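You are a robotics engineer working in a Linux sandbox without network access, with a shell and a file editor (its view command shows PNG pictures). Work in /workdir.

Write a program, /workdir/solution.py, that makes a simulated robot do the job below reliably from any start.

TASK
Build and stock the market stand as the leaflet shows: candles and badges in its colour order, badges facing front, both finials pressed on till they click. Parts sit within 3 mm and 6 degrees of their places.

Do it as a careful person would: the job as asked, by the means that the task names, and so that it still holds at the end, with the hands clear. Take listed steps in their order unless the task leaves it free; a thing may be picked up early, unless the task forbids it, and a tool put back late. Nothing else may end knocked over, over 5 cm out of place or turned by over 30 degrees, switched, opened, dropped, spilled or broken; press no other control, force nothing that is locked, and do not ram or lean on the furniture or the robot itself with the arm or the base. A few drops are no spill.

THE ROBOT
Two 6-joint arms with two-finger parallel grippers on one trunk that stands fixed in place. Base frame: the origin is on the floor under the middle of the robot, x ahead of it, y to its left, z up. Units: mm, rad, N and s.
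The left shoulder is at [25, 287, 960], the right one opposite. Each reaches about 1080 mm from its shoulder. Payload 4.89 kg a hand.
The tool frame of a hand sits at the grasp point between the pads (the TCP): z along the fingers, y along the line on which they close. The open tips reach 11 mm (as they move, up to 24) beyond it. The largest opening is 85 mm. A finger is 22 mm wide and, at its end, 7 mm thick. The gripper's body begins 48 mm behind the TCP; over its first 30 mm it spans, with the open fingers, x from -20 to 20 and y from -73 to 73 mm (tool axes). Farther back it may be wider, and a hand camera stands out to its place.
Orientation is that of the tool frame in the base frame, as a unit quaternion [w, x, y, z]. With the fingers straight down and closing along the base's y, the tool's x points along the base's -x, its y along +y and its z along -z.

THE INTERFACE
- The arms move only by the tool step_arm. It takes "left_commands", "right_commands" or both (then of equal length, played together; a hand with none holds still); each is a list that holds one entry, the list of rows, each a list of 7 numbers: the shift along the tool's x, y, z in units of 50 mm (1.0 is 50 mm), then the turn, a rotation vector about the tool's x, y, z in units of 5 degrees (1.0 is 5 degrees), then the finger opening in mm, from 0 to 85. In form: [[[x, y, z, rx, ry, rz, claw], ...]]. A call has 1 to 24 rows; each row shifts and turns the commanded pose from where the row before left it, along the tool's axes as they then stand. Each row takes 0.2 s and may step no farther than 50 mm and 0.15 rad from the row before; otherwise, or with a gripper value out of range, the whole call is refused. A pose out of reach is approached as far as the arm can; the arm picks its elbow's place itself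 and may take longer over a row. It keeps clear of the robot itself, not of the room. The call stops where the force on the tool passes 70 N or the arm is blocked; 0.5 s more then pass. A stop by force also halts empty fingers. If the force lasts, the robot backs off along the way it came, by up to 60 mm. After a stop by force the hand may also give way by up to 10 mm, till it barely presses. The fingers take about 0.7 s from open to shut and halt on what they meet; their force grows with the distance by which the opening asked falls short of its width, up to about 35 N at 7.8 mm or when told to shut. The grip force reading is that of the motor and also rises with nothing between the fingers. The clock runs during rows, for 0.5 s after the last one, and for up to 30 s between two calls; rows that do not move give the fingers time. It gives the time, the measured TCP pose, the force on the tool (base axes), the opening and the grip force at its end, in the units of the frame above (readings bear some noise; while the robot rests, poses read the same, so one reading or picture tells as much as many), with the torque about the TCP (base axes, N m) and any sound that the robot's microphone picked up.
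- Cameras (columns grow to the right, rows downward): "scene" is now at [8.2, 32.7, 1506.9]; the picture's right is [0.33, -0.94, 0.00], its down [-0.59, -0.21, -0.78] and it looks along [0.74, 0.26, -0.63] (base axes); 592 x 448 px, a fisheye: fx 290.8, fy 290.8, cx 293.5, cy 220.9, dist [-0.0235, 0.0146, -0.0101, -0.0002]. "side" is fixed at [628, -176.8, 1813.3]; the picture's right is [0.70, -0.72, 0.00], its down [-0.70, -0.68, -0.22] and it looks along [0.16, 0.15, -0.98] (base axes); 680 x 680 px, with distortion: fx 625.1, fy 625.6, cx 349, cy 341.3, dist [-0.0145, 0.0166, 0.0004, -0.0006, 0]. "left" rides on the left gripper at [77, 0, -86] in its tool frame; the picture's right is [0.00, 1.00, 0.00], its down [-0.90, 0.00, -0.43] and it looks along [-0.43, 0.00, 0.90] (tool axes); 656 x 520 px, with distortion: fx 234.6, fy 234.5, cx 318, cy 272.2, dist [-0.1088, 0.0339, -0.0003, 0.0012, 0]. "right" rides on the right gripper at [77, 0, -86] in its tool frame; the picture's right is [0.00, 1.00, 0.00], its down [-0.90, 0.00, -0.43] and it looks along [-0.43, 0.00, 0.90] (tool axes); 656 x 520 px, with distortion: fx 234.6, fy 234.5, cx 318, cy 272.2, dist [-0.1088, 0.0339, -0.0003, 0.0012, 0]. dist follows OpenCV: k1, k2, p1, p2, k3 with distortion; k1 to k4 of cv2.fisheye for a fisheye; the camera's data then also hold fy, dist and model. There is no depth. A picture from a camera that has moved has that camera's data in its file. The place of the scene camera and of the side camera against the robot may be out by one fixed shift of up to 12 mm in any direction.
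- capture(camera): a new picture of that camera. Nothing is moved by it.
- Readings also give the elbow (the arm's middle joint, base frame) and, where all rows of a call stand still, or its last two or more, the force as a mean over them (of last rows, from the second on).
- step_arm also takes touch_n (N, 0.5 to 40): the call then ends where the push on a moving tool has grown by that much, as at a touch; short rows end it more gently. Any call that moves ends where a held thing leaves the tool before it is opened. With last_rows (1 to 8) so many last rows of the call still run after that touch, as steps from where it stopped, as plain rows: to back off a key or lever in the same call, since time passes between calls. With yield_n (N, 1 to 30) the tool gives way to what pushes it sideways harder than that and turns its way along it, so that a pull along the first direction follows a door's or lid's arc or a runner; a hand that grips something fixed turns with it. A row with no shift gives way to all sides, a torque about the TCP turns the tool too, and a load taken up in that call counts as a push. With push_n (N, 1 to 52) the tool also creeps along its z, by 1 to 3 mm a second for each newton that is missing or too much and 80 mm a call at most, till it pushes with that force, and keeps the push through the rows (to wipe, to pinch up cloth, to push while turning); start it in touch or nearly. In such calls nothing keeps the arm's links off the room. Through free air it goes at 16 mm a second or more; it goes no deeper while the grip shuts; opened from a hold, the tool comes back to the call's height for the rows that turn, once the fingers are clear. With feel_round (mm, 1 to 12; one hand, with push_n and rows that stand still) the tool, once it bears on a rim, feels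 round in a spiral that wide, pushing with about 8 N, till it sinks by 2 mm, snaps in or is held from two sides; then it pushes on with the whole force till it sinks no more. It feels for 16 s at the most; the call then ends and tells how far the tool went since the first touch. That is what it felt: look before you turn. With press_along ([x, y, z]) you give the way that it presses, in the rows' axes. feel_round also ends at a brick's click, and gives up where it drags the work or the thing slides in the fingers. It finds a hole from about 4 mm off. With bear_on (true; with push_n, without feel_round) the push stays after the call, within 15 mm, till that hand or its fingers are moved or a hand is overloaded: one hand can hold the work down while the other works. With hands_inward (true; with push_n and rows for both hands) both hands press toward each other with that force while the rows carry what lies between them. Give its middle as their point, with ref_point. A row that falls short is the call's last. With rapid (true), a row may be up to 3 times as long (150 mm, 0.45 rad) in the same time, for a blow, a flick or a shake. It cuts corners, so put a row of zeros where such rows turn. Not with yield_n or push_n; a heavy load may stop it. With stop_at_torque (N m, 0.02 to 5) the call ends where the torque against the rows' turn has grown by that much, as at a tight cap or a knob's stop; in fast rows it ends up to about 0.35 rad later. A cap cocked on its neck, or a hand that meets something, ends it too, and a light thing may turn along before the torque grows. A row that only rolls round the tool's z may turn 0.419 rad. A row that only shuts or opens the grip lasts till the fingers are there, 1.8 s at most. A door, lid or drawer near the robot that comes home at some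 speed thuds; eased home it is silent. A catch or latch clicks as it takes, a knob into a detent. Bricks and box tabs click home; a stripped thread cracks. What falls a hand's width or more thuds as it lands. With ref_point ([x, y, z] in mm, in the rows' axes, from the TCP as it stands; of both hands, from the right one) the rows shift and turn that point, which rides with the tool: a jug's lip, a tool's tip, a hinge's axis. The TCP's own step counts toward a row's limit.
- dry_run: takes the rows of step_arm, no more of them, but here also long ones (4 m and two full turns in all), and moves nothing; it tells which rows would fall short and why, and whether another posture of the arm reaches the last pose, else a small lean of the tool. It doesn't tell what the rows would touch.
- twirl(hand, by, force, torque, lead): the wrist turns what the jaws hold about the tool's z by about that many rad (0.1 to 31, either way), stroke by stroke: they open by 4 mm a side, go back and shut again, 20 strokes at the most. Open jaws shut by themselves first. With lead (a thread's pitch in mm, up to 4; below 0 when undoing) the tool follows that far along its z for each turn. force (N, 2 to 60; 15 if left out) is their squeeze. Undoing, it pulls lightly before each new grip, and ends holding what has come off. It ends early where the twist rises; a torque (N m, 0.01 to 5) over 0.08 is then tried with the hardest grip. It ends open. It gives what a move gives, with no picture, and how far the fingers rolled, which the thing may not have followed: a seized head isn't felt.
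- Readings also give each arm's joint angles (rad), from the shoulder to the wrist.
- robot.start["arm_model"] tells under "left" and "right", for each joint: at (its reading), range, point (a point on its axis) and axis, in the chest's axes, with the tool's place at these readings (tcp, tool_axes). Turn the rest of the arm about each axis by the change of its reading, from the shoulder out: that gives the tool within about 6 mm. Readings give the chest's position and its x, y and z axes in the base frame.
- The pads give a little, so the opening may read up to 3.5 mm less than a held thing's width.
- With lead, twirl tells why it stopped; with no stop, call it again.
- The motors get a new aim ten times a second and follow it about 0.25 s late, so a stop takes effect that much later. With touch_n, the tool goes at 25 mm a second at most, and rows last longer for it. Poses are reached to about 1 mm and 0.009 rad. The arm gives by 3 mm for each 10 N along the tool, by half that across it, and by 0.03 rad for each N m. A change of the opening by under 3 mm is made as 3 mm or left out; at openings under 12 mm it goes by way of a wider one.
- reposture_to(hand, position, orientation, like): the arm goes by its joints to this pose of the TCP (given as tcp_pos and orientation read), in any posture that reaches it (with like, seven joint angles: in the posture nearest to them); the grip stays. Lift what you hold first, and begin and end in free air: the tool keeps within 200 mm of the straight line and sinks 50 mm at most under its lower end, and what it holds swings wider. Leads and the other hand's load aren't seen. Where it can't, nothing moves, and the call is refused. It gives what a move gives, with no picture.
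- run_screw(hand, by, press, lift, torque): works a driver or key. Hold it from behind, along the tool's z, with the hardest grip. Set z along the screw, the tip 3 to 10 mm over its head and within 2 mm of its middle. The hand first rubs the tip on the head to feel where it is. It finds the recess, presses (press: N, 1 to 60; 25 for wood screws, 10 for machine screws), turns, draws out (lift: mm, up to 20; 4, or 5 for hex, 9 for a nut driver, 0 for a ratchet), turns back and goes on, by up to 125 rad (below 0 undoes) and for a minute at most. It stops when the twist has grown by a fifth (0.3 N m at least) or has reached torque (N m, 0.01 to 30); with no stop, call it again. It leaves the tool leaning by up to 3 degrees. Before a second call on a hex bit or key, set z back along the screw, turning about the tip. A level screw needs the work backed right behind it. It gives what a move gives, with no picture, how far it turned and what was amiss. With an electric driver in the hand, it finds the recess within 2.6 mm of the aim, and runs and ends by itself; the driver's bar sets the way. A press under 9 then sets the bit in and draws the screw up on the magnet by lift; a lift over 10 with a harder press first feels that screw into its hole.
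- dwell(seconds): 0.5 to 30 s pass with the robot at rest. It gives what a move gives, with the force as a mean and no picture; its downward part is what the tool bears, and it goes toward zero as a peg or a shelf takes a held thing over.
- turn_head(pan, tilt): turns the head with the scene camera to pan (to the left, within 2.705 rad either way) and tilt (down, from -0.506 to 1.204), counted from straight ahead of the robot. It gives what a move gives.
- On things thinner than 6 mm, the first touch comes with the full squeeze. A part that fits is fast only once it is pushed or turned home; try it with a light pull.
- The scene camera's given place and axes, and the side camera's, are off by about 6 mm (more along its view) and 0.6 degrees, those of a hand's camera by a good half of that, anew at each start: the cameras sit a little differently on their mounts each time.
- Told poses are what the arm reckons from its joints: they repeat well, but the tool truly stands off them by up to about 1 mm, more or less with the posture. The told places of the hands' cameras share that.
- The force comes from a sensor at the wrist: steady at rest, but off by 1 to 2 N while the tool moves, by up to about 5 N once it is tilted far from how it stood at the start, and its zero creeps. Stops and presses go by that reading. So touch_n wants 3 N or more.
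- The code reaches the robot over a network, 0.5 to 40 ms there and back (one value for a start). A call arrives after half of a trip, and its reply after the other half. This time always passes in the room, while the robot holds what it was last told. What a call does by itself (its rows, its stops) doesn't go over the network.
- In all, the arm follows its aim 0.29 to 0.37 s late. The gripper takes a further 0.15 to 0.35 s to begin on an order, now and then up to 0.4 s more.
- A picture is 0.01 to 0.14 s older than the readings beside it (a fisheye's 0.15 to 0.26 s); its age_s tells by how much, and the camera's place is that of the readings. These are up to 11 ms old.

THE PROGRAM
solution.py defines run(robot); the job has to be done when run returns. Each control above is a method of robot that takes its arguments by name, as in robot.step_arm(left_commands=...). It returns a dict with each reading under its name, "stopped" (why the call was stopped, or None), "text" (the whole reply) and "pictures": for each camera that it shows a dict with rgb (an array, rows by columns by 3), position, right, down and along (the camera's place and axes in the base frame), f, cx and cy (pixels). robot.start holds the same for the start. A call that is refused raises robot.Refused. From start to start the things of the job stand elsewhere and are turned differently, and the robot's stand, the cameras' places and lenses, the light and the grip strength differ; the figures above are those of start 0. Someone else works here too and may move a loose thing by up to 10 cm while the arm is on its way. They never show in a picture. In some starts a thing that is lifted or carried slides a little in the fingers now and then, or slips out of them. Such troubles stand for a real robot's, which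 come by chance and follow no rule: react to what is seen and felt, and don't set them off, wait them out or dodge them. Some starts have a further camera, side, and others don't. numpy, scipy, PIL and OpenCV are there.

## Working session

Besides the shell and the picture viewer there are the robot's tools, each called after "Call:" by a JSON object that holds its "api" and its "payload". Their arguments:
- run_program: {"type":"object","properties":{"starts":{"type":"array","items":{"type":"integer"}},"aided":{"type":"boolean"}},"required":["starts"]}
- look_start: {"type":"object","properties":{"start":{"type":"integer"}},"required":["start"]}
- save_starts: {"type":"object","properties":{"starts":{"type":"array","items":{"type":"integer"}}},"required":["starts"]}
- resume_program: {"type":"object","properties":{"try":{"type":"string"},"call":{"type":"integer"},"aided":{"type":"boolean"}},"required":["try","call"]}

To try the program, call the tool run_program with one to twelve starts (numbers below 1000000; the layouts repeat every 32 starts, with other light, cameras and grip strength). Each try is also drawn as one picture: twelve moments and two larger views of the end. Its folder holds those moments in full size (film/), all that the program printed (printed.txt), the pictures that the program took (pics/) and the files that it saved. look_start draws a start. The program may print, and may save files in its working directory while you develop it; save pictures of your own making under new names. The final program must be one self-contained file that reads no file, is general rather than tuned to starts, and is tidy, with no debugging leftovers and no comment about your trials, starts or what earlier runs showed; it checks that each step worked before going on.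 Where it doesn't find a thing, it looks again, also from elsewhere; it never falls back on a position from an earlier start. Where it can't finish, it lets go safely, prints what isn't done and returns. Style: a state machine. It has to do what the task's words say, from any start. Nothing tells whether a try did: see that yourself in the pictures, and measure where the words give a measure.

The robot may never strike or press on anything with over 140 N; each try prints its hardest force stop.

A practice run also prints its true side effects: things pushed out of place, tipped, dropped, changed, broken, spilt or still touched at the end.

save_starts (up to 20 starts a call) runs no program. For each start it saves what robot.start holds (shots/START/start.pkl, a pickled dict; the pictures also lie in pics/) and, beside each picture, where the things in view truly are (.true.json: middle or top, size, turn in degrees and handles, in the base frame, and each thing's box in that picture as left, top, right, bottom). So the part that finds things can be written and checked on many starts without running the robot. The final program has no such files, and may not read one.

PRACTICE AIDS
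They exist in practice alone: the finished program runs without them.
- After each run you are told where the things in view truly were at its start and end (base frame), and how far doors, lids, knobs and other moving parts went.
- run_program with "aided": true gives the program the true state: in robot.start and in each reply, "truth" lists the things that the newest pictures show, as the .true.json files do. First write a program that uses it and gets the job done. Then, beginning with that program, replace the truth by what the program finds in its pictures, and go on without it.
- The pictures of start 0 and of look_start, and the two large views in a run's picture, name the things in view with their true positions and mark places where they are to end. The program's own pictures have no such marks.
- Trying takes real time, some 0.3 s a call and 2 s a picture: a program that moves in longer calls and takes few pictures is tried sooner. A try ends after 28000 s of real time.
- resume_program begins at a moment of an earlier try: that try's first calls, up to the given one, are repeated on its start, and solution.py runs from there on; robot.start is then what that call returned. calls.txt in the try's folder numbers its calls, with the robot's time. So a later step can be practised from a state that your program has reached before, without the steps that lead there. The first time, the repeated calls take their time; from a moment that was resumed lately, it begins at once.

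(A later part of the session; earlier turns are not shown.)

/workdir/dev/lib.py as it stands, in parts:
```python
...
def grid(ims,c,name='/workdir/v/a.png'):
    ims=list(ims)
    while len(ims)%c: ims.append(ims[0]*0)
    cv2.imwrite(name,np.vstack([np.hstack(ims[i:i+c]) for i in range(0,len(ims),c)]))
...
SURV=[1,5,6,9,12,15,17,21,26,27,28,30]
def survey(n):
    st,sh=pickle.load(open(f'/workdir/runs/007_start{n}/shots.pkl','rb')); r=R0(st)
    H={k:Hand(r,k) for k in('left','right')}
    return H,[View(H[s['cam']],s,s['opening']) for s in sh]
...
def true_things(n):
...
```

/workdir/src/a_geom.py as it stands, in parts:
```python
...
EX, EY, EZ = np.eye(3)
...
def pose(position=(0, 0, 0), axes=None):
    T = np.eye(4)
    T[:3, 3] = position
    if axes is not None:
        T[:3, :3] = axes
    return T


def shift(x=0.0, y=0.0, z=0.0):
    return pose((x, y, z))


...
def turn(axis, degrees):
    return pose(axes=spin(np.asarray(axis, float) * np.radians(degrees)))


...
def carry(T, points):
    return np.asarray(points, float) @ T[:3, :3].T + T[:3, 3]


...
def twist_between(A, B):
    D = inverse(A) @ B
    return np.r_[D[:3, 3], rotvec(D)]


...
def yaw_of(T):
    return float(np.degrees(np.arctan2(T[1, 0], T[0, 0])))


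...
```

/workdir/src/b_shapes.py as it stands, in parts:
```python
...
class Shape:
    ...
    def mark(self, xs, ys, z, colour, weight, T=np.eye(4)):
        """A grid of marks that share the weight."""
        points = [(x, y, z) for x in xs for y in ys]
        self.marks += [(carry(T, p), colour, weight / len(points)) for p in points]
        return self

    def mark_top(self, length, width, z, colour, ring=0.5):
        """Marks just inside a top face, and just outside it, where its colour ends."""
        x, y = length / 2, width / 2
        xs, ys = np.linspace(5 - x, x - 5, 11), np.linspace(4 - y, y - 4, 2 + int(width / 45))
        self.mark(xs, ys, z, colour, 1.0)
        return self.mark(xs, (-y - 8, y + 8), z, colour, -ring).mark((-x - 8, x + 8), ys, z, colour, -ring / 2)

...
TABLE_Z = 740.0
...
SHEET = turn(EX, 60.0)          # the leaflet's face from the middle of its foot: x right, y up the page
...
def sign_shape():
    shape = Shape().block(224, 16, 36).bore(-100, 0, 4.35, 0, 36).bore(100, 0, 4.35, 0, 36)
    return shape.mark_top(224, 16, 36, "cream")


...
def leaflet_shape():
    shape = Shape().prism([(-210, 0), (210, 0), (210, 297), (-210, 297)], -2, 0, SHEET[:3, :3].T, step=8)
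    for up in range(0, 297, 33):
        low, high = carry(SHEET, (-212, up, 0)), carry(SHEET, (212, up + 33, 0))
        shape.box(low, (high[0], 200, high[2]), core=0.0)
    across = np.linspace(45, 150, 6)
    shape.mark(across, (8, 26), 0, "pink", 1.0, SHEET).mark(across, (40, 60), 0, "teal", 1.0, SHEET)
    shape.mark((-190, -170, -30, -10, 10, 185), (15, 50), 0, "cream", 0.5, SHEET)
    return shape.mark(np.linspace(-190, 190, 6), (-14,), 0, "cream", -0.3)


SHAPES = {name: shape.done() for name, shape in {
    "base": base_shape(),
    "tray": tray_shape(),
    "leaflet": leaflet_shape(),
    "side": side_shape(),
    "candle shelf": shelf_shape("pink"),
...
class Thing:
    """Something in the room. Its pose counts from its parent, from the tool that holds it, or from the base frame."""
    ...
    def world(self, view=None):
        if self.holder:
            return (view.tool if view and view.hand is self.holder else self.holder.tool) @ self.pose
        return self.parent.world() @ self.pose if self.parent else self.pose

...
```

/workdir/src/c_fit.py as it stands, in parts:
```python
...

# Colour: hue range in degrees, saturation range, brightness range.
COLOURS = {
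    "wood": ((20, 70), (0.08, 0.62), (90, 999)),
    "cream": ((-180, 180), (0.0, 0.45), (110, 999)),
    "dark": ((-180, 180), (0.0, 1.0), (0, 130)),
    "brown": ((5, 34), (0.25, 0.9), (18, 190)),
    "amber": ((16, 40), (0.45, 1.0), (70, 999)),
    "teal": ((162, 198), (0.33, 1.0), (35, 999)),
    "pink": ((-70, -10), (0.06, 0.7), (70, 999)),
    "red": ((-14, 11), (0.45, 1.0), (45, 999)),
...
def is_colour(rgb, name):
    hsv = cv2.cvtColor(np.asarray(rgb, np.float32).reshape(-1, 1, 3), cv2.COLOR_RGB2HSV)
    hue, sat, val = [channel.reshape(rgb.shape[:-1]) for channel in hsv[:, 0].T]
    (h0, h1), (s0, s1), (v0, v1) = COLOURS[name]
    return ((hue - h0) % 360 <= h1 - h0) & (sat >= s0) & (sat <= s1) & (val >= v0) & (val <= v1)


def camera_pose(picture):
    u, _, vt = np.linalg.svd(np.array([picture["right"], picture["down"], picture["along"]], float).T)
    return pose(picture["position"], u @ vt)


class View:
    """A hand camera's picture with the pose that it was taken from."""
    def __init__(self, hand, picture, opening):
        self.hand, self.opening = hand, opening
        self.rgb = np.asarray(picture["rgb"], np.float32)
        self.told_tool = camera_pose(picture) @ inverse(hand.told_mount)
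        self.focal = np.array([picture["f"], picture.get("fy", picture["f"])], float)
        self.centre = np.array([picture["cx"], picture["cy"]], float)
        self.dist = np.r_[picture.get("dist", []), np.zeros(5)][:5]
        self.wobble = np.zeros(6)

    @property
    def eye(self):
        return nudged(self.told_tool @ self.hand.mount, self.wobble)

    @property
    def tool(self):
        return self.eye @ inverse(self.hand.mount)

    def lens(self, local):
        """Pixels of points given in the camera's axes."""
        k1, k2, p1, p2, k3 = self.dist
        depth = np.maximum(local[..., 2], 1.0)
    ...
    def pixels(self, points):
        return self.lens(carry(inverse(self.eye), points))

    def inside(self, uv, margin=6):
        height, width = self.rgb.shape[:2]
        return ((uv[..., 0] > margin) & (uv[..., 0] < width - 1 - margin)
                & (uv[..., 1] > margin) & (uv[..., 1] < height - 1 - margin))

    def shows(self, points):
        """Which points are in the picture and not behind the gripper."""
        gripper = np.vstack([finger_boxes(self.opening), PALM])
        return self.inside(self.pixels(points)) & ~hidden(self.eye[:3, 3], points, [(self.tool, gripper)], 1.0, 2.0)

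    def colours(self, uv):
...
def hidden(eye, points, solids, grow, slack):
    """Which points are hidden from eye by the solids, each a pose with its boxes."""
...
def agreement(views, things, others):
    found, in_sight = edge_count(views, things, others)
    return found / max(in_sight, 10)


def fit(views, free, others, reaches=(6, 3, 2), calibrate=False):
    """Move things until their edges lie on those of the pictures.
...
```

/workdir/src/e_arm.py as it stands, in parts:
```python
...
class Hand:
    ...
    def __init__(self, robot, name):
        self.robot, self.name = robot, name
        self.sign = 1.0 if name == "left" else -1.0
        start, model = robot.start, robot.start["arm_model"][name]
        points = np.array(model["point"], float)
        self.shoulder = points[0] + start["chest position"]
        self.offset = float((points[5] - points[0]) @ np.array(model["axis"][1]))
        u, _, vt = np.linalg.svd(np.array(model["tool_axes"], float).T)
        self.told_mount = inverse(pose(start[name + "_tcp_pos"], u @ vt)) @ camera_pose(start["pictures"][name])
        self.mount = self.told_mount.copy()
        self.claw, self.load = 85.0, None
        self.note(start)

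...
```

View /workdir/v/a.png

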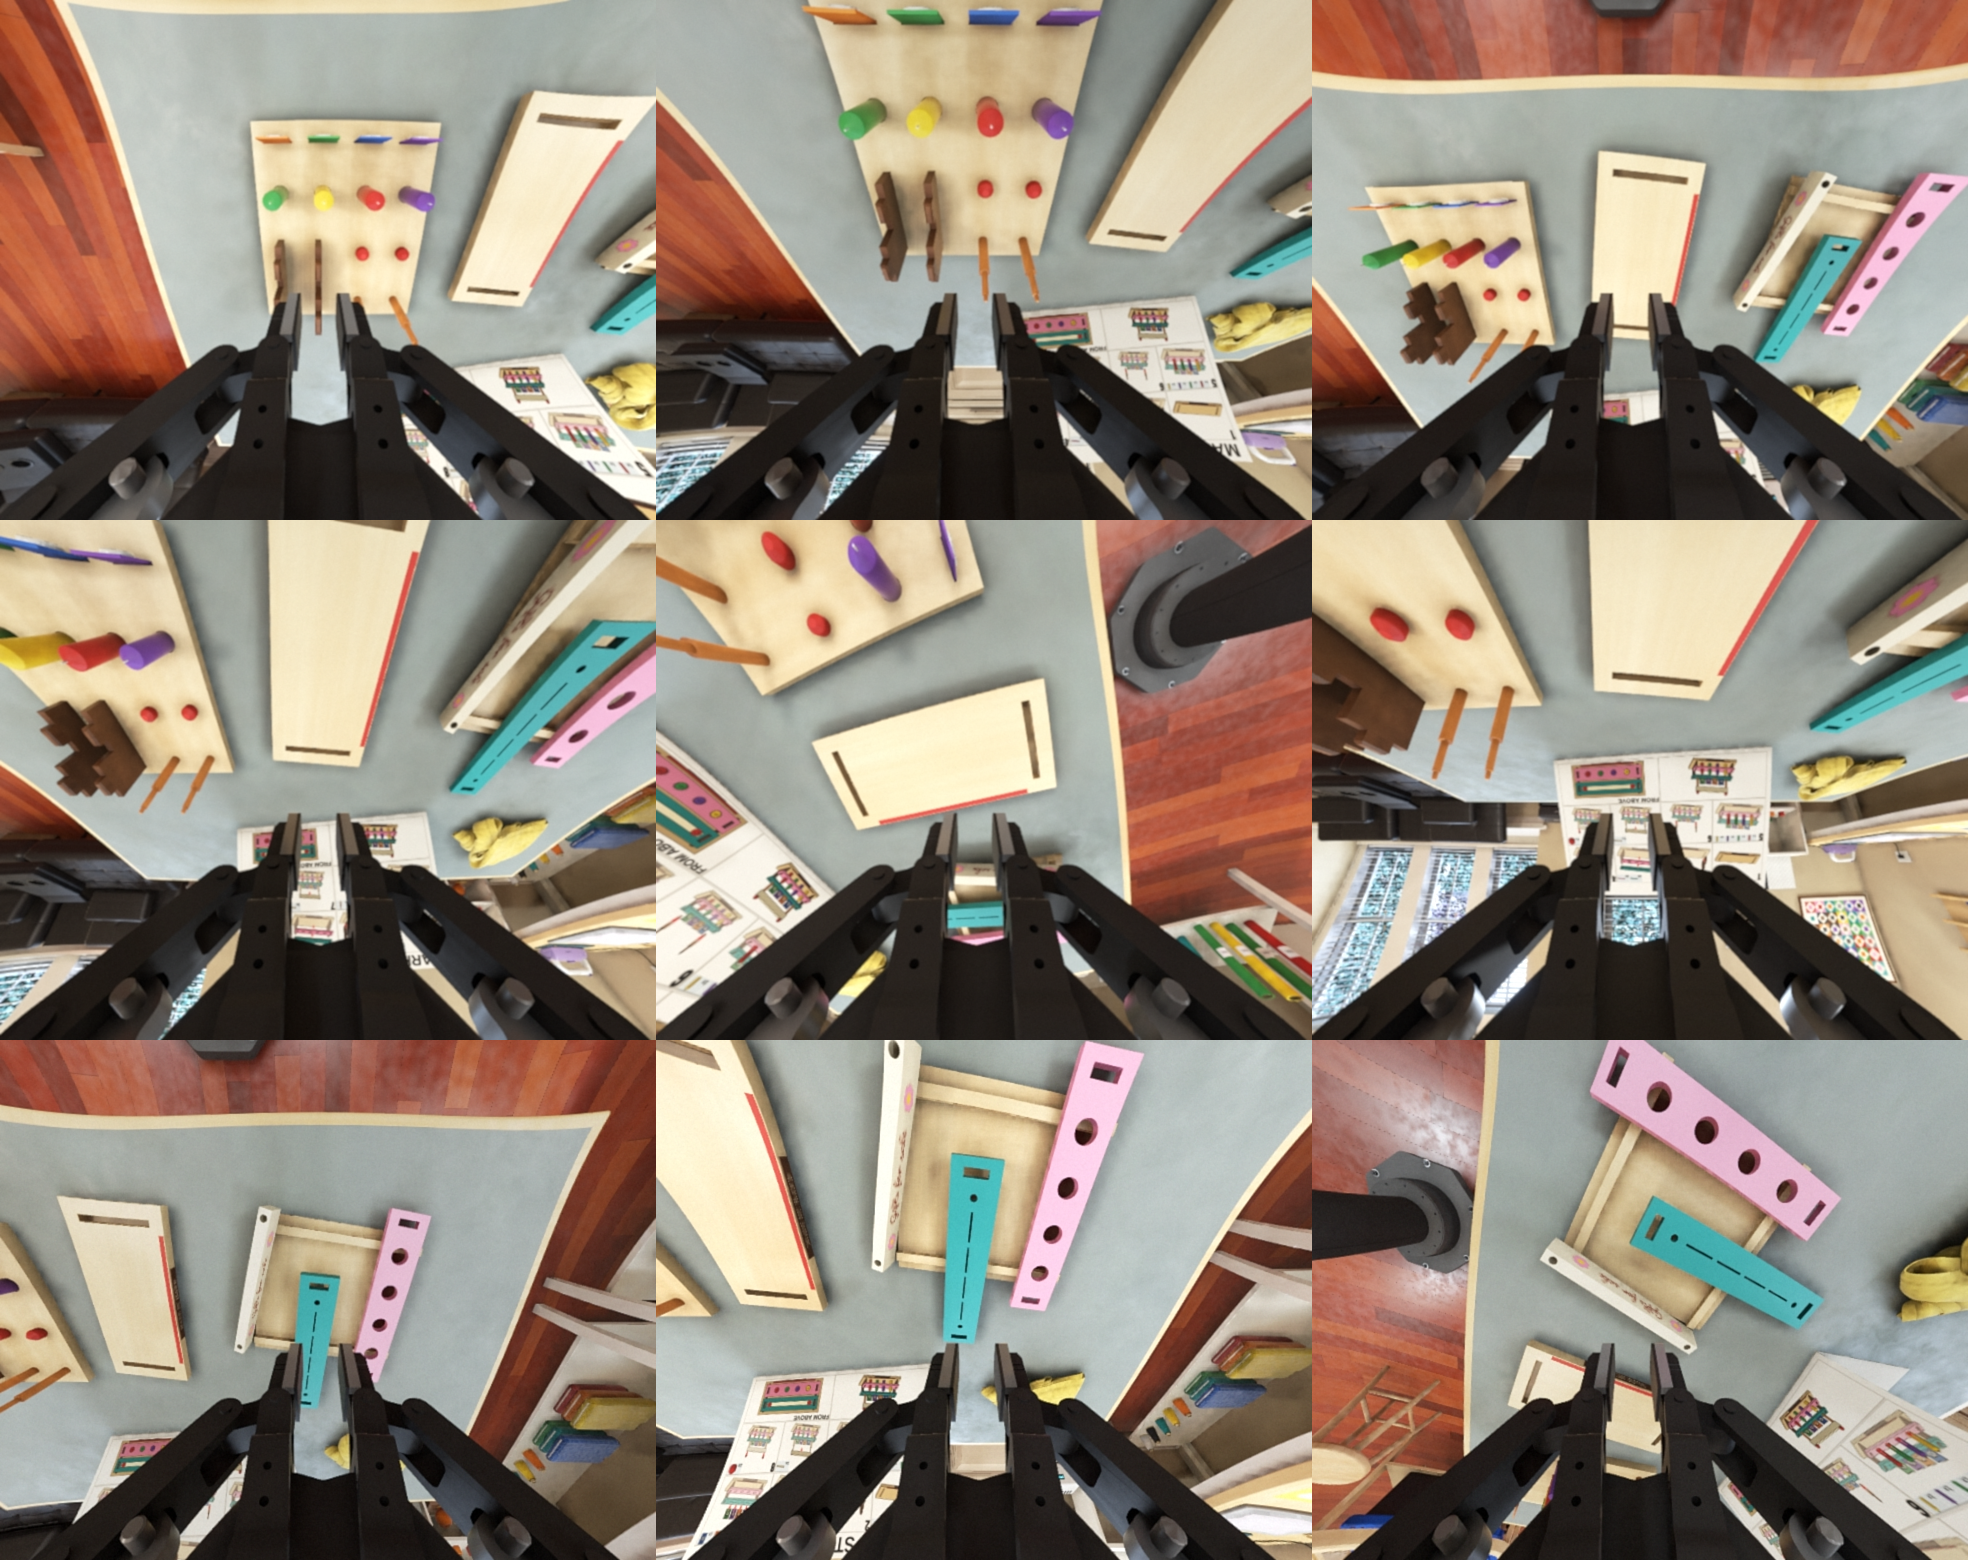

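```bash
cd /workdir; python3 - <<'E'
import re
p='src/c_fit.py'; s=open(p).read()
s=s.replace('''    "wood": ((20, 70), (0.08, 0.62), (90, 999)),
    "cream": ((-180, 180), (0.0, 0.45), (110, 999)),
    "dark": ((-180, 180), (0.0, 1.0), (0, 130)),
''','''    "wood": ((20, 70), (0.09, 0.62), (90, 999)),
    "cream": ((-180, 180), (0.0, 0.45), (110, 999)),
    "white": ((-180, 180), (0.0, 0.135), (196, 999)),
    "dark": ((-180, 180), (0.0, 1.0), (0, 150)),
''')
s=s.replace('''"pink": ((-70, -10), (0.06, 0.7)''','''"pink": ((-72, -10), (0.06, 0.7)''')
s=s.replace('''# Colour: hue range''','''TABLE_COLOUR = np.array([163.0, 168.0, 161.0])      # what the table top is balanced to

# Colour: hue range''')
s=s.replace('''        self.wobble = np.zeros(6)

''','''        self.wobble = np.zeros(6)
        self.balance()

    def balance(self):
        """Even out exposure and colour cast by the grey of the table top."""
        points = level_grid((640, 1000), (-480, 540), 12.0, TABLE_Z).reshape(-1, 3)
        seen = self.colours(self.pixels(points[self.shows(points)]))
        grey = seen[(seen.min(1) > 0.78 * seen.max(1)) & (seen[:, 1] > seen[:, 0] - 8) & (seen[:, 1] < 225)]
        if len(grey) > 300:
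            self.hand.gain = (TABLE_COLOUR / np.median(grey, 0)).astype(np.float32)
        self.rgb = self.rgb * self.hand.gain

''',1)
s=s.replace('''        return self.inside(self.pixels(points)) & ~hidden(self.eye[:3, 3], points, [(self.tool, gripper)], 1.0, 2.0)
''','''        shown = self.inside(self.pixels(points))
        shown[shown] = ~hidden(self.eye[:3, 3], points[shown], [(self.tool, gripper)], 1.0, 2.0)
        return shown
''')
s=s.replace('''def camera_pose(''','''def level_grid(xs, ys, cell, z):
    x, y = np.meshgrid(np.arange(*xs, cell), np.arange(*ys, cell), indexing="ij")
    return np.stack([x, y, np.full_like(x, z)], -1)


def camera_pose(''')
open(p,'w').write(s)
p='src/e_arm.py'; s=open(p).read()
s=s.replace('''        self.mount = self.told_mount.copy()
''','''        self.mount, self.gain = self.told_mount.copy(), np.ones(3, np.float32)
''')
open(p,'w').write(s)
p='src/b_shapes.py'; s=open(p).read()
s=s.replace('''    return shape.mark_top(224, 16, 36, "cream")''','''    return shape.mark_top(224, 16, 36, "white", ring=0.7).mark((-100, 100), (0,), 36, "dark", 0.2)''')
s=s.replace('''(15, 50), 0, "cream", 0.5, SHEET)''','''(15, 50), 0, "white", 0.5, SHEET)''').replace('''(-14,), 0, "cream", -0.3)''','''(-14,), 0, "white", -0.3)''')
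open(p,'w').write(s)
E
cat > src/d_find.py <<'E'
# ---------------------------------------------------------------------------
# Finding things on the table
# ---------------------------------------------------------------------------

WORK_AREA = ((520.0, 1280.0), (-640.0, 700.0))
CELL = 4.0


class ColourMap:
    """What some views say about the colours on level planes over the table: 1 yes, -1 no, 0 not seen."""

    def __init__(self, views, known=(), area=WORK_AREA):
        self.views, self.area = views, area
        self.solids = [(thing.world(), thing.shape.boxes) for thing in known]
        self.levels, self.layers = {}, {}

    def level(self, z):
        if z not in self.levels:
            points = level_grid(*self.area, CELL, z)
            flat, self.levels[z] = points.reshape(-1, 3), []
            for view in self.views:
                seen = view.shows(flat)
                seen[seen] = ~hidden(view.eye[:3, 3], flat[seen], self.solids, 2.0, 6.0)
                self.levels[z].append((seen.reshape(points.shape[:2]), view.colours(view.pixels(points))))
        return self.levels[z]

    def layer(self, z, colour):
        z = TABLE_Z + 6.0 * round((z - TABLE_Z) / 6.0)
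        if (z, colour) not in self.layers:
            votes = sum(seen * (2.0 * is_colour(rgb, colour) - 1) for seen, rgb in self.level(z))
            count = sum(seen.astype(float) for seen, _ in self.level(z))
            self.layers[z, colour] = np.pad((votes / np.maximum(count, 1)).astype(np.float32), 60)
        return self.layers[z, colour]

    def places(self, marks, stance, yaws, count):
        """The best level places for a thing with these marks that stands like stance: score and pose."""
        points = carry(stance, [point for point, _, _ in marks])
        layers = [self.layer(point[2], colour) for point, (_, colour, _) in zip(points, marks)]
        weights = np.array([weight for _, _, weight in marks], np.float32)
        rows, columns = np.array(layers[0].shape) - 120
        scores = np.zeros((len(yaws), rows, columns), np.float32)
        for score, yaw in zip(scores, yaws):
            cells = np.round(carry(turn(EZ, yaw), points)[:, :2] / CELL).astype(int) + 60
            for (i, j), layer, weight in zip(cells, layers, weights / np.abs(weights).sum()):
                score += weight * layer[i:i + rows, j:j + columns]
        found = []
        for _ in range(count):
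            k, i, j = np.unravel_index(scores.argmax(), scores.shape)
            place = shift(self.area[0][0] + i * CELL, self.area[1][0] + j * CELL) @ turn(EZ, yaws[k]) @ stance
            found.append((float(scores[k, i, j]), place))
            alike = np.abs((np.asarray(yaws) - yaws[k] + 180) % 360 - 180) < 20
            scores[alike, max(i - 4, 0):i + 5, max(j - 4, 0):j + 5] = -9
        return found


FULL_TURN, HALF_TURN = np.arange(-180, 180, 3.0), np.arange(-90, 90, 2.0)
ON_TABLE = (6, 6, 0.3, 0.05, 0.05, 3)
ON_RACK = (8, 8, 6, 1, 6, 3)


E
cat > dev/t_find.py <<'E'
exec(open('/workdir/dev/lib.py').read())
for n in SURV:
    H,V=survey(n); T=true_things(n); t0=time.time()
    cm=ColourMap([V[i] for i in(0,2,3)]); cl=ColourMap([V[7],V[8]]); cf=ColourMap([V[1],V[6]])
    out=f'{n}: '; found={}
    for k,c,m,z,yaws in(('base','wood',cm,740,FULL_TURN),('tray','wood',cm,740,FULL_TURN),('candle shelf','pink',cl,756,HALF_TURN),('badge shelf','teal',cl,756,HALF_TURN),('sign','cream',cl,756,HALF_TURN),('leaflet','cream',cf,740,np.arange(-140,-40,3.))):
        pl=m.places(SHAPES[k].marks,shift(z=z),yaws,2); found[k]=Thing(k,c,pl[0][1])
        if k in T:
            e=twist_between(T[k].pose,pl[0][1]); dy=(yaw_of(pl[0][1])-yaw_of(T[k].pose)+90)%180-90 if yaws is HALF_TURN else (yaw_of(pl[0][1])-yaw_of(T[k].pose)+180)%360-180
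            out+=f"{k[:6]} {pl[0][0]:.2f}/{pl[1][0]:.2f} e{np.hypot(*e[:2]):.0f},{dy:.0f} | "
        else: out+=f"{k} {pl[0][0]:.2f}/{pl[1][0]:.2f} {pl[0][1][:2,3]} {yaw_of(pl[0][1]):.0f}"
    print(out,round(time.time()-t0,1))
    B=found['base']; o=list(found.values())
    for hn,vs in(('right',[V[i] for i in(0,2,3,4,5)]),('left',[V[i] for i in(7,9,10,11)])):
        fit(vs,{B:ON_TABLE},o,(12,8,4,2,2),calibrate=True); tw=twist_between(H[hn].told_mount,H[hn].mount)
        print('    ',hn,tw[:3],np.degrees(tw[3:]),'base',B.pose[:3,3],round(yaw_of(B.pose),2),'true',T['base'].pose[:2,3],round(agreement(vs,[B],o),2),np.abs([v.wobble[:3] for v in vs]).max().round(2))
E
python3 dev/t_find.py
```

```text
1: base 0.69/0.46 e5,-1 | tray 0.74/0.56 e7,0 | candle 0.76/0.66 e2,0 | badge  0.97/0.78 e3,-1 | sign 0.81/0.68 e4,-3 | leaflet 0.23/0.18 [1116.   12.] -74 1.9
     right [-2.93 -2.72  4.19] [0.21 0.2  0.01] base [715.68  -4.26 739.94] 88.19 true [716.    -4.97] 0.99 0.19
     left [ 0.29  3.63 -1.28] [ 0.14  0.15 -0.21] base [716.86  -5.08 739.92] 88.25 true [716.    -4.97] 0.98 0.11
5: base 0.81/0.58 e1,0 | tray 0.71/0.59 e7,1 | candle 0.86/0.66 e4,1 | badge  1.00/0.80 e5,1 | sign 1.00/0.74 e4,1 | leaflet 0.34/0.21 [1104. -156.] -77 1.8
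     right [-1.98 -0.15 -0.87] [0.03 0.26 0.15] base [798.61 -79.73 739.95] -158.55 true [799.36 -79.93] 0.97 0.18
     left [-2.44 -2.58 -2.04] [ 0.    0.11 -0.05] base [798.68 -80.2  739.95] -158.47 true [799.36 -79.93] 0.86 0.02
6: base 0.71/0.55 e5,0 | tray 0.74/0.59 e3,0 | candle 0.85/0.68 e5,0 | badge  0.97/0.78 e4,0 | sign 0.87/0.66 e2,1 | leaflet 0.17/0.15 [1264.  236.] -53 1.8
     right [-7.61 -0.12 -8.38] [ 0.01  0.68 -0.18] base [826.86 195.01 739.96] -0.16 true [827. 196.] 0.86 0.1
     left [-1.72 -2.59 -7.5 ] [-0.31  0.04  0.05] base [825.5  195.19 739.93] -0.24 true [827. 196.] 0.96 0.14
9: base 0.72/0.58 e10,1 | tray 0.80/0.62 e10,0 | candle 0.86/0.71 e2,0 | badge  0.98/0.78 e0,0 | sign 0.98/0.74 e4,0 | leaflet 0.32/0.26 [1088.  104.] -95 1.7
     right [-2.23  0.36  1.86] [-0.13 -0.51 -0.12] base [722.41 107.32 739.96] 170.3 true [721.83 106.02] 0.96 0.21
     left [ 0.52 -1.96 -0.96] [-0.09  0.04  0.02] base [721.62 106.76 739.96] 170.36 true [721.83 106.02] 0.97 0.25
12: base 0.72/0.54 e8,1 | tray 0.75/0.62 e8,-3 | candle 0.86/0.67 e4,-2 | badge  1.00/0.80 e4,0 | sign 0.79/0.74 e3,-1 | leaflet 0.21/0.19 [1116.  136.] -98 1.8
     right [-3.96  3.4   4.34] [0.18 0.1  0.21] base [772.32 105.58 740.02] -120.85 true [771.86 105.48] 0.98 0.21
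     left [ 3.63 -0.19  3.33] [-0.12 -0.36 -0.27] base [772.   105.87 740.04] -120.79 true [771.86 105.48] 0.98 0.17
15: base 0.77/0.51 e0,0 | tray 0.77/0.64 e4,0 | candle 0.88/0.74 e8,1 | badge  0.81/0.79 e6,0 | sign 0.79/0.71 e9,1 | leaflet 0.18/0.18 [1244.   20.] -56 1.7
     right [-1.44  1.52 -2.85] [-0.05  0.11  0.15] base [856.42  23.84 740.21] 173.68 true [855.9   24.01] 0.97 0.36
     left [ 1.24 -1.2  -0.73] [-0.25 -0.33 -0.26] base [860.15  21.85 740.19] 173.7 true [855.9   24.01] 0.89 0.39
17: base 0.79/0.54 e4,0 | tray 0.75/0.58 e10,1 | candle 0.86/0.65 e3,-2 | badge  1.00/0.80 e1,-2 | sign 0.96/0.68 e1,0 | leaflet 0.24/0.18 [1144.  -72.] -80 1.7
     right [-1.07 -1.14 -6.  ] [-0.04 -0.19  0.12] base [771.85  -7.73 739.95] -11.7 true [772.21  -6.02] 0.97 0.21
     left [-2.46 -3.89  6.22] [ 0.09 -0.03  0.07] base [770.78  -7.32 739.99] -11.68 true [772.21  -6.02] 0.95 0.12
21: base 0.71/0.59 e3,1 | tray 0.74/0.63 e3,-1 | candle 0.83/0.66 e8,-2 | badge  0.93/0.75 e6,0 | sign 1.00/0.72 e6,0 | leaflet 0.16/0.15 [1260. -464.] -50 1.8
     right [ 1.49 -0.3   2.18] [-0.22 -0.18 -0.16] base [770.39  76.85 740.03] -19.01 true [771.33  76.95] 0.91 0.13
     left [ 4.21 -2.69 -4.96] [-0.03  0.27 -0.4 ] base [769.93  75.93 740.01] -19.08 true [771.33  76.95] 0.99 0.1
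26: base 0.65/0.45 e5,1 | tray 0.69/0.54 e2,-2 | candle 0.86/0.67 e3,-1 | badge  0.96/0.76 e1,-1 | sign 0.85/0.66 e4,0 | leaflet 0.39/0.26 [1164.  -44.] -83 1.7
     right [ 2.99 -0.13 -6.59] [-0.01 -0.07  0.29] base [891.48  49.47 740.09] -172.48 true [891.14  49.01] 0.98 0.23
     left [-1.8  -2.38 -1.37] [-0.08  0.22 -0.17] base [889.4   48.07 740.09] -172.66 true [891.14  49.01] 0.88 0.08
27: base 0.67/0.49 e4,-1 | tray 0.80/0.61 e5,0 | candle 0.84/0.80 e11,-4 | badge  1.00/0.85 e6,-2 | sign 0.90/0.70 e7,-2 | leaflet 0.16/0.16 [1268. -196.] -83 1.7
     right [-1.25 -2.4  -9.8 ] [-0.02  0.29 -0.05] base [799.11  54.21 739.87] 171.94 true [799.86  53.01] 0.92 0.18
     left [ 1.83 -3.22  0.78] [0.11 0.32 0.11] base [799.28  52.69 739.88] 171.66 true [799.86  53.01] 0.87 0.15
28: base 0.70/0.57 e5,0 | tray 0.77/0.59 e3,0 | candle 0.88/0.72 e5,0 | badge  1.00/0.80 e2,0 | sign 1.00/0.75 e2,0 | leaflet 0.30/0.26 [1132.   16.] -68 1.8
     right [-2.15 -3.62 -2.14] [-0.4   0.13 -0.06] base [872.4   48.77 740.24] 104.95 true [872.03  48.74] 0.93 0.42
     left [-0.35 -1.14  1.01] [-0.08  0.08  0.1 ] base [871.44  47.52 740.25] 104.64 true [872.03  48.74] 0.92 0.06
30: base 0.70/0.48 e11,-1 | tray 0.76/0.62 e8,0 | candle 0.86/0.68 e0,-2 | badge  1.00/0.80 e2,0 | sign 1.00/0.71 e3,0 | leaflet 0.15/0.15 [1252. -460.] -59 1.7
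     right [ 4.71 -1.13 -3.87] [-0.11  0.32  0.27] base [796.75 117.18 740.03] 37.32 true [796.4 118.8] 0.93 0.21
     left [ 1.29 -1.38  2.03] [-0.02 -0.2  -0.35] base [797.26 118.47 740.04] 37.28 true [796.4 118.8] 0.99 0.12
```

```bash
cd /workdir; sed -i 's/shape.mark(across, (8, 26), 0, "pink", 1.0, SHEET).mark(across, (40, 60), 0, "teal", 1.0, SHEET)/shape.mark(across, (22, 40), 0, "pink", 1.0, SHEET).mark(across, (51, 71), 0, "teal", 1.0, SHEET)/' src/b_shapes.py; cat > dev/t_leaf.py <<'E'
exec(open('/workdir/dev/lib.py').read())
ims=[]
for n in SURV:
    H,V=survey(n); T=true_things(n); B=T['base']
    fit([V[i] for i in(0,2,3,4,5)],{B:ON_TABLE},[B],(12,8,4,2,2),calibrate=True)
    vs=[V[1],V[6]]
    pl=ColourMap(vs).places(SHAPES['leaflet'].marks,shift(z=740),np.arange(-140,-40,3.),2)
    L=Thing('leaflet','cream',pl[0][1]); p0=L.pose.copy()
    fit(vs,{L:(8,8,.3,.3,.05,4)},[L],(14,8,4,2))
    print(n,round(pl[0][0],2),round(pl[1][0],2),L.pose[:3,3],round(yaw_of(L.pose),1),twist_between(p0,L.pose)[:2],round(agreement(vs,[L],[L]),2))
    X,Y=np.meshgrid(np.arange(-220,220,.5),np.arange(110,-15,-.5)); p=carry(L.pose@SHEET,np.stack([X,Y,X*0],-1))
    im=np.clip(V[6].colours(V[6].pixels(p)),0,255)[:,:,::-1].astype(np.uint8).copy()
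    for x in range(-200,201,20): im[:,(x+220)*2][::4]=(255,0,0)
    for y in range(0,101,20): im[(110-y)*2][::4]=(255,0,0)
    ims.append(im)
grid(ims,2)
E
python3 dev/t_leaf.py
```

```text
1 0.17 0.17 [1255.27 -485.13  740.03] -63.9 [0.88 7.76] 0.22
5 0.52 0.29 [1077.69 -134.41  741.04] -78.7 [-10.76  -3.99] 0.95
6 0.23 0.17 [1166.84  182.02  739.76] -78.7 [-3.58 -8.67] 0.91
9 0.67 0.63 [1076.12   96.1   740.51] -98.6 [ 0.44 -3.85] 0.88
12 0.55 0.39 [1106.79  135.84  740.73] -100.0 [ 0.32 -1.18] 0.91
15 0.2 0.18 [1250.28 -399.23  740.01] -56.7 [ 7.27 -2.16] 0.24
17 0.35 0.18 [1118.98  -66.22  740.96] -83.9 [-6.84 -8.25] 0.92
21 0.23 0.18 [1128.04   81.23  740.96] -106.1 [ 1.15 -7.97] 0.92
26 0.29 0.23 [1135.92  -32.78  741.44] -86.7 [-3.69 -3.66] 0.92
27 0.37 0.26 [1077.69    5.85  741.2 ] -97.4 [-0.95 -6.5 ] 0.88
28 0.42 0.24 [1114.33    5.29  740.16] -72.1 [-6.85 -3.64] 0.93
30 0.15 0.14 [1236.19  125.4   740.03] -46.2 [-3.71 -1.64] 0.39
```

View /workdir/v/a.png

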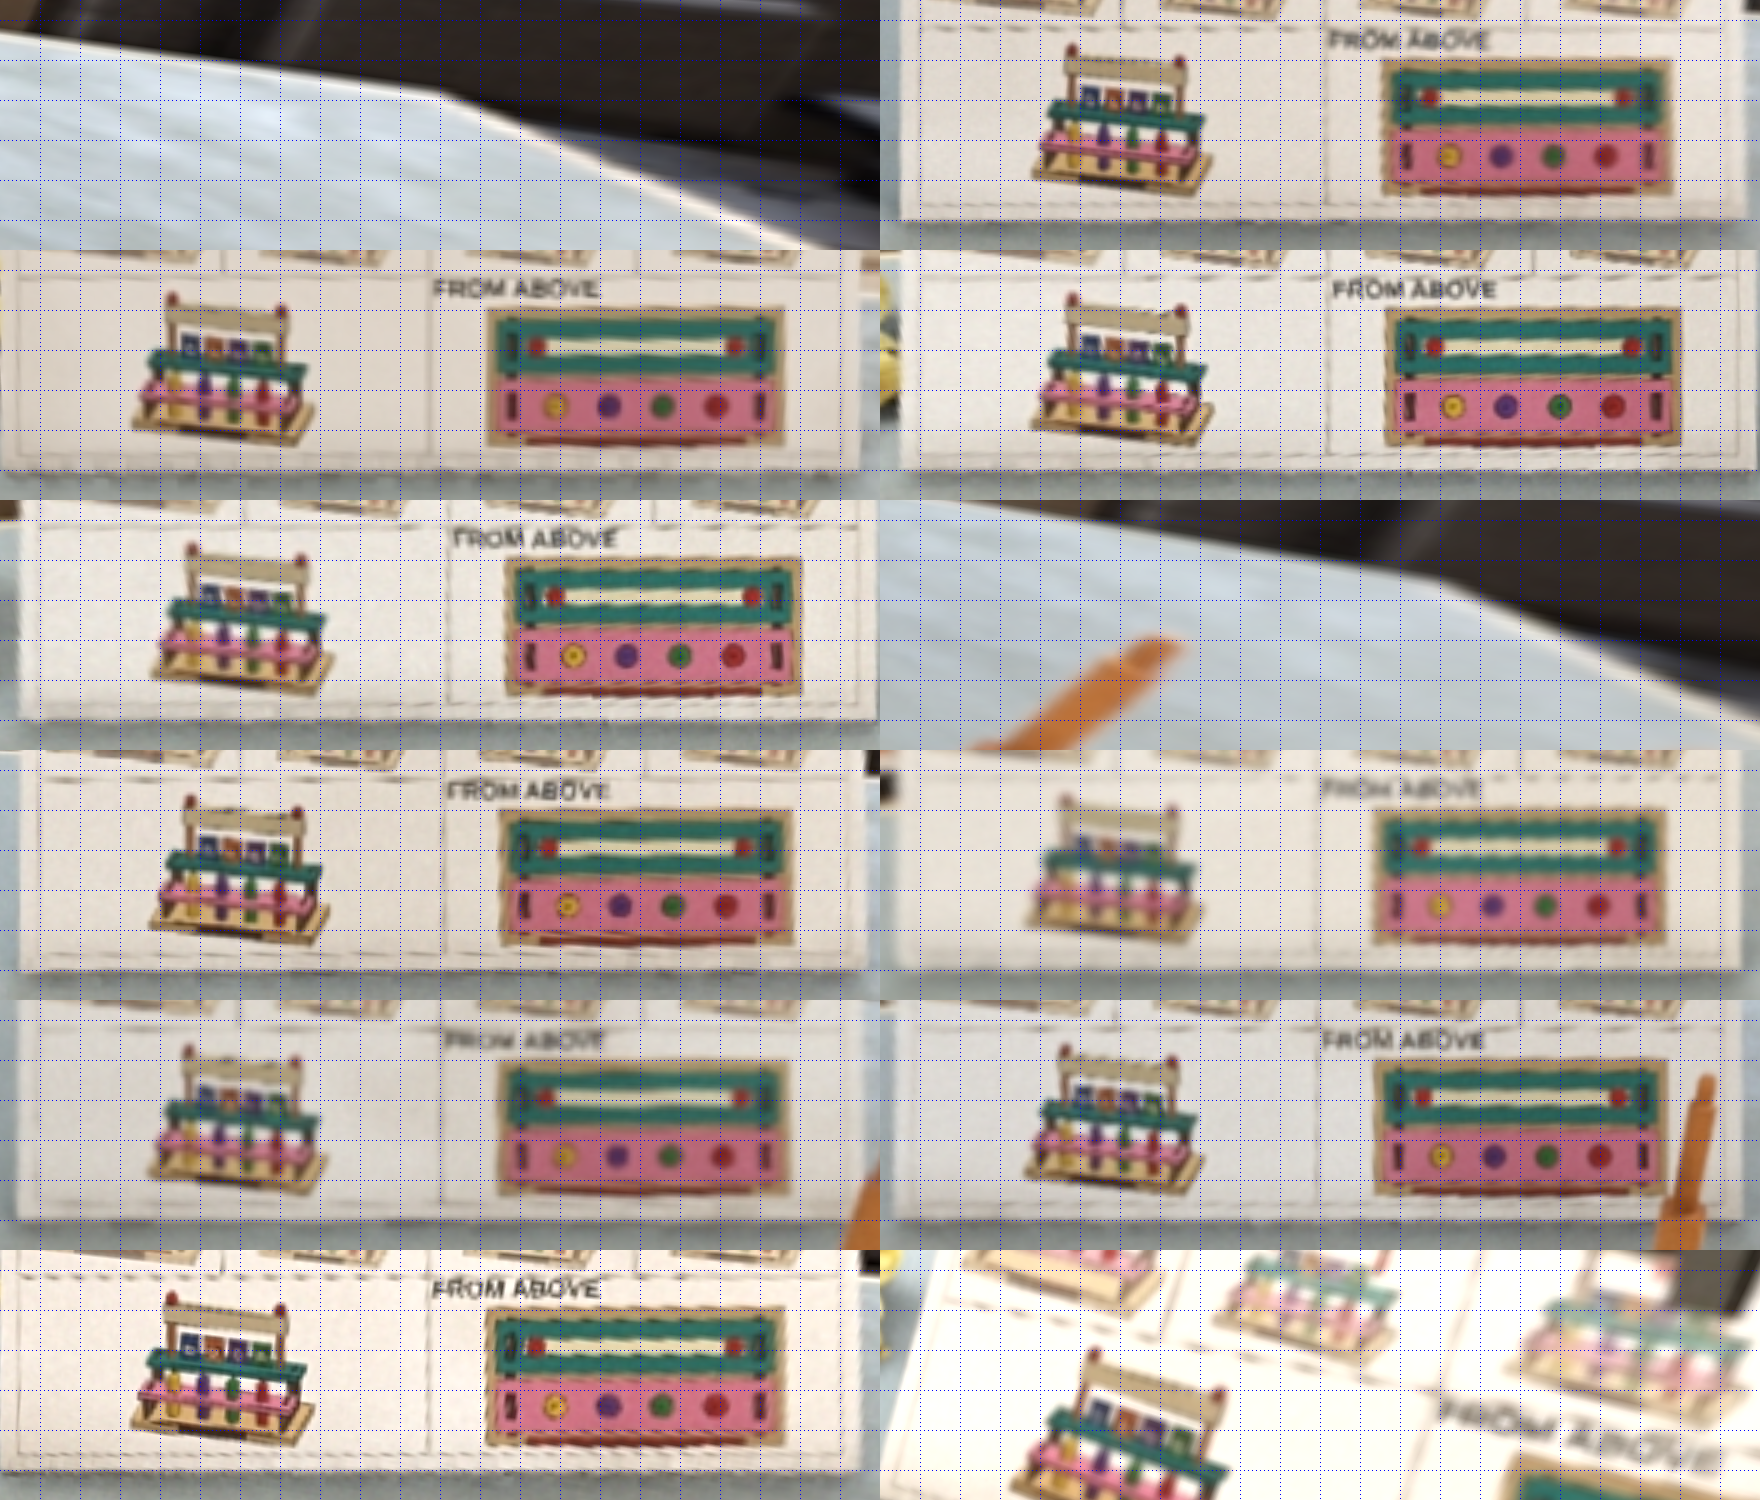

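```bash
cd /workdir; cat > dev/t_mask.py <<'E'
exec(open('/workdir/dev/lib.py').read())
def mask(v):
    u,w=np.meshgrid(np.arange(656.),np.arange(520.)); K=np.array([[v.focal[0],0,v.centre[0]],[0,v.focal[1],v.centre[1]],[0,0,1]])
    n=cv2.undistortPointsIter(np.stack([u,w],-1).reshape(-1,1,2),K,v.dist,None,None,(1,30,0))[:,0]
    p=carry(v.eye,np.c_[n,np.ones(len(n))]*300); m=~v.shows(p).reshape(520,656)
    im=np.clip(v.rgb[:,:,::-1],0,255).astype(np.uint8).copy(); im[m,1]=np.minimum(im[m,1].astype(int)+70,255); return im
ims=[]
for n in (1,15,30):
    H,V=survey(n); B=true_things(n)['base']; fit([V[i] for i in(0,2,3,4,5)],{B:ON_TABLE},[B],(12,8,4,2,2),calibrate=True)
    ims.append(mask(V[6]))
    if n==30: ims.append(mask(View(H['right'],H['right'].robot.start['pictures']['right'],85))); v=V[6]
for c in('pink','teal'):
    im=np.clip(v.rgb[:,:,::-1],0,255).astype(np.uint8).copy(); im[is_colour(v.rgb,c)]=(255,0,0); im[is_colour(v.rgb,'white')]=(0,255,255); ims.append(im)
grid(ims,3)
E
python3 dev/t_mask.py
```

```text
(no output)
```

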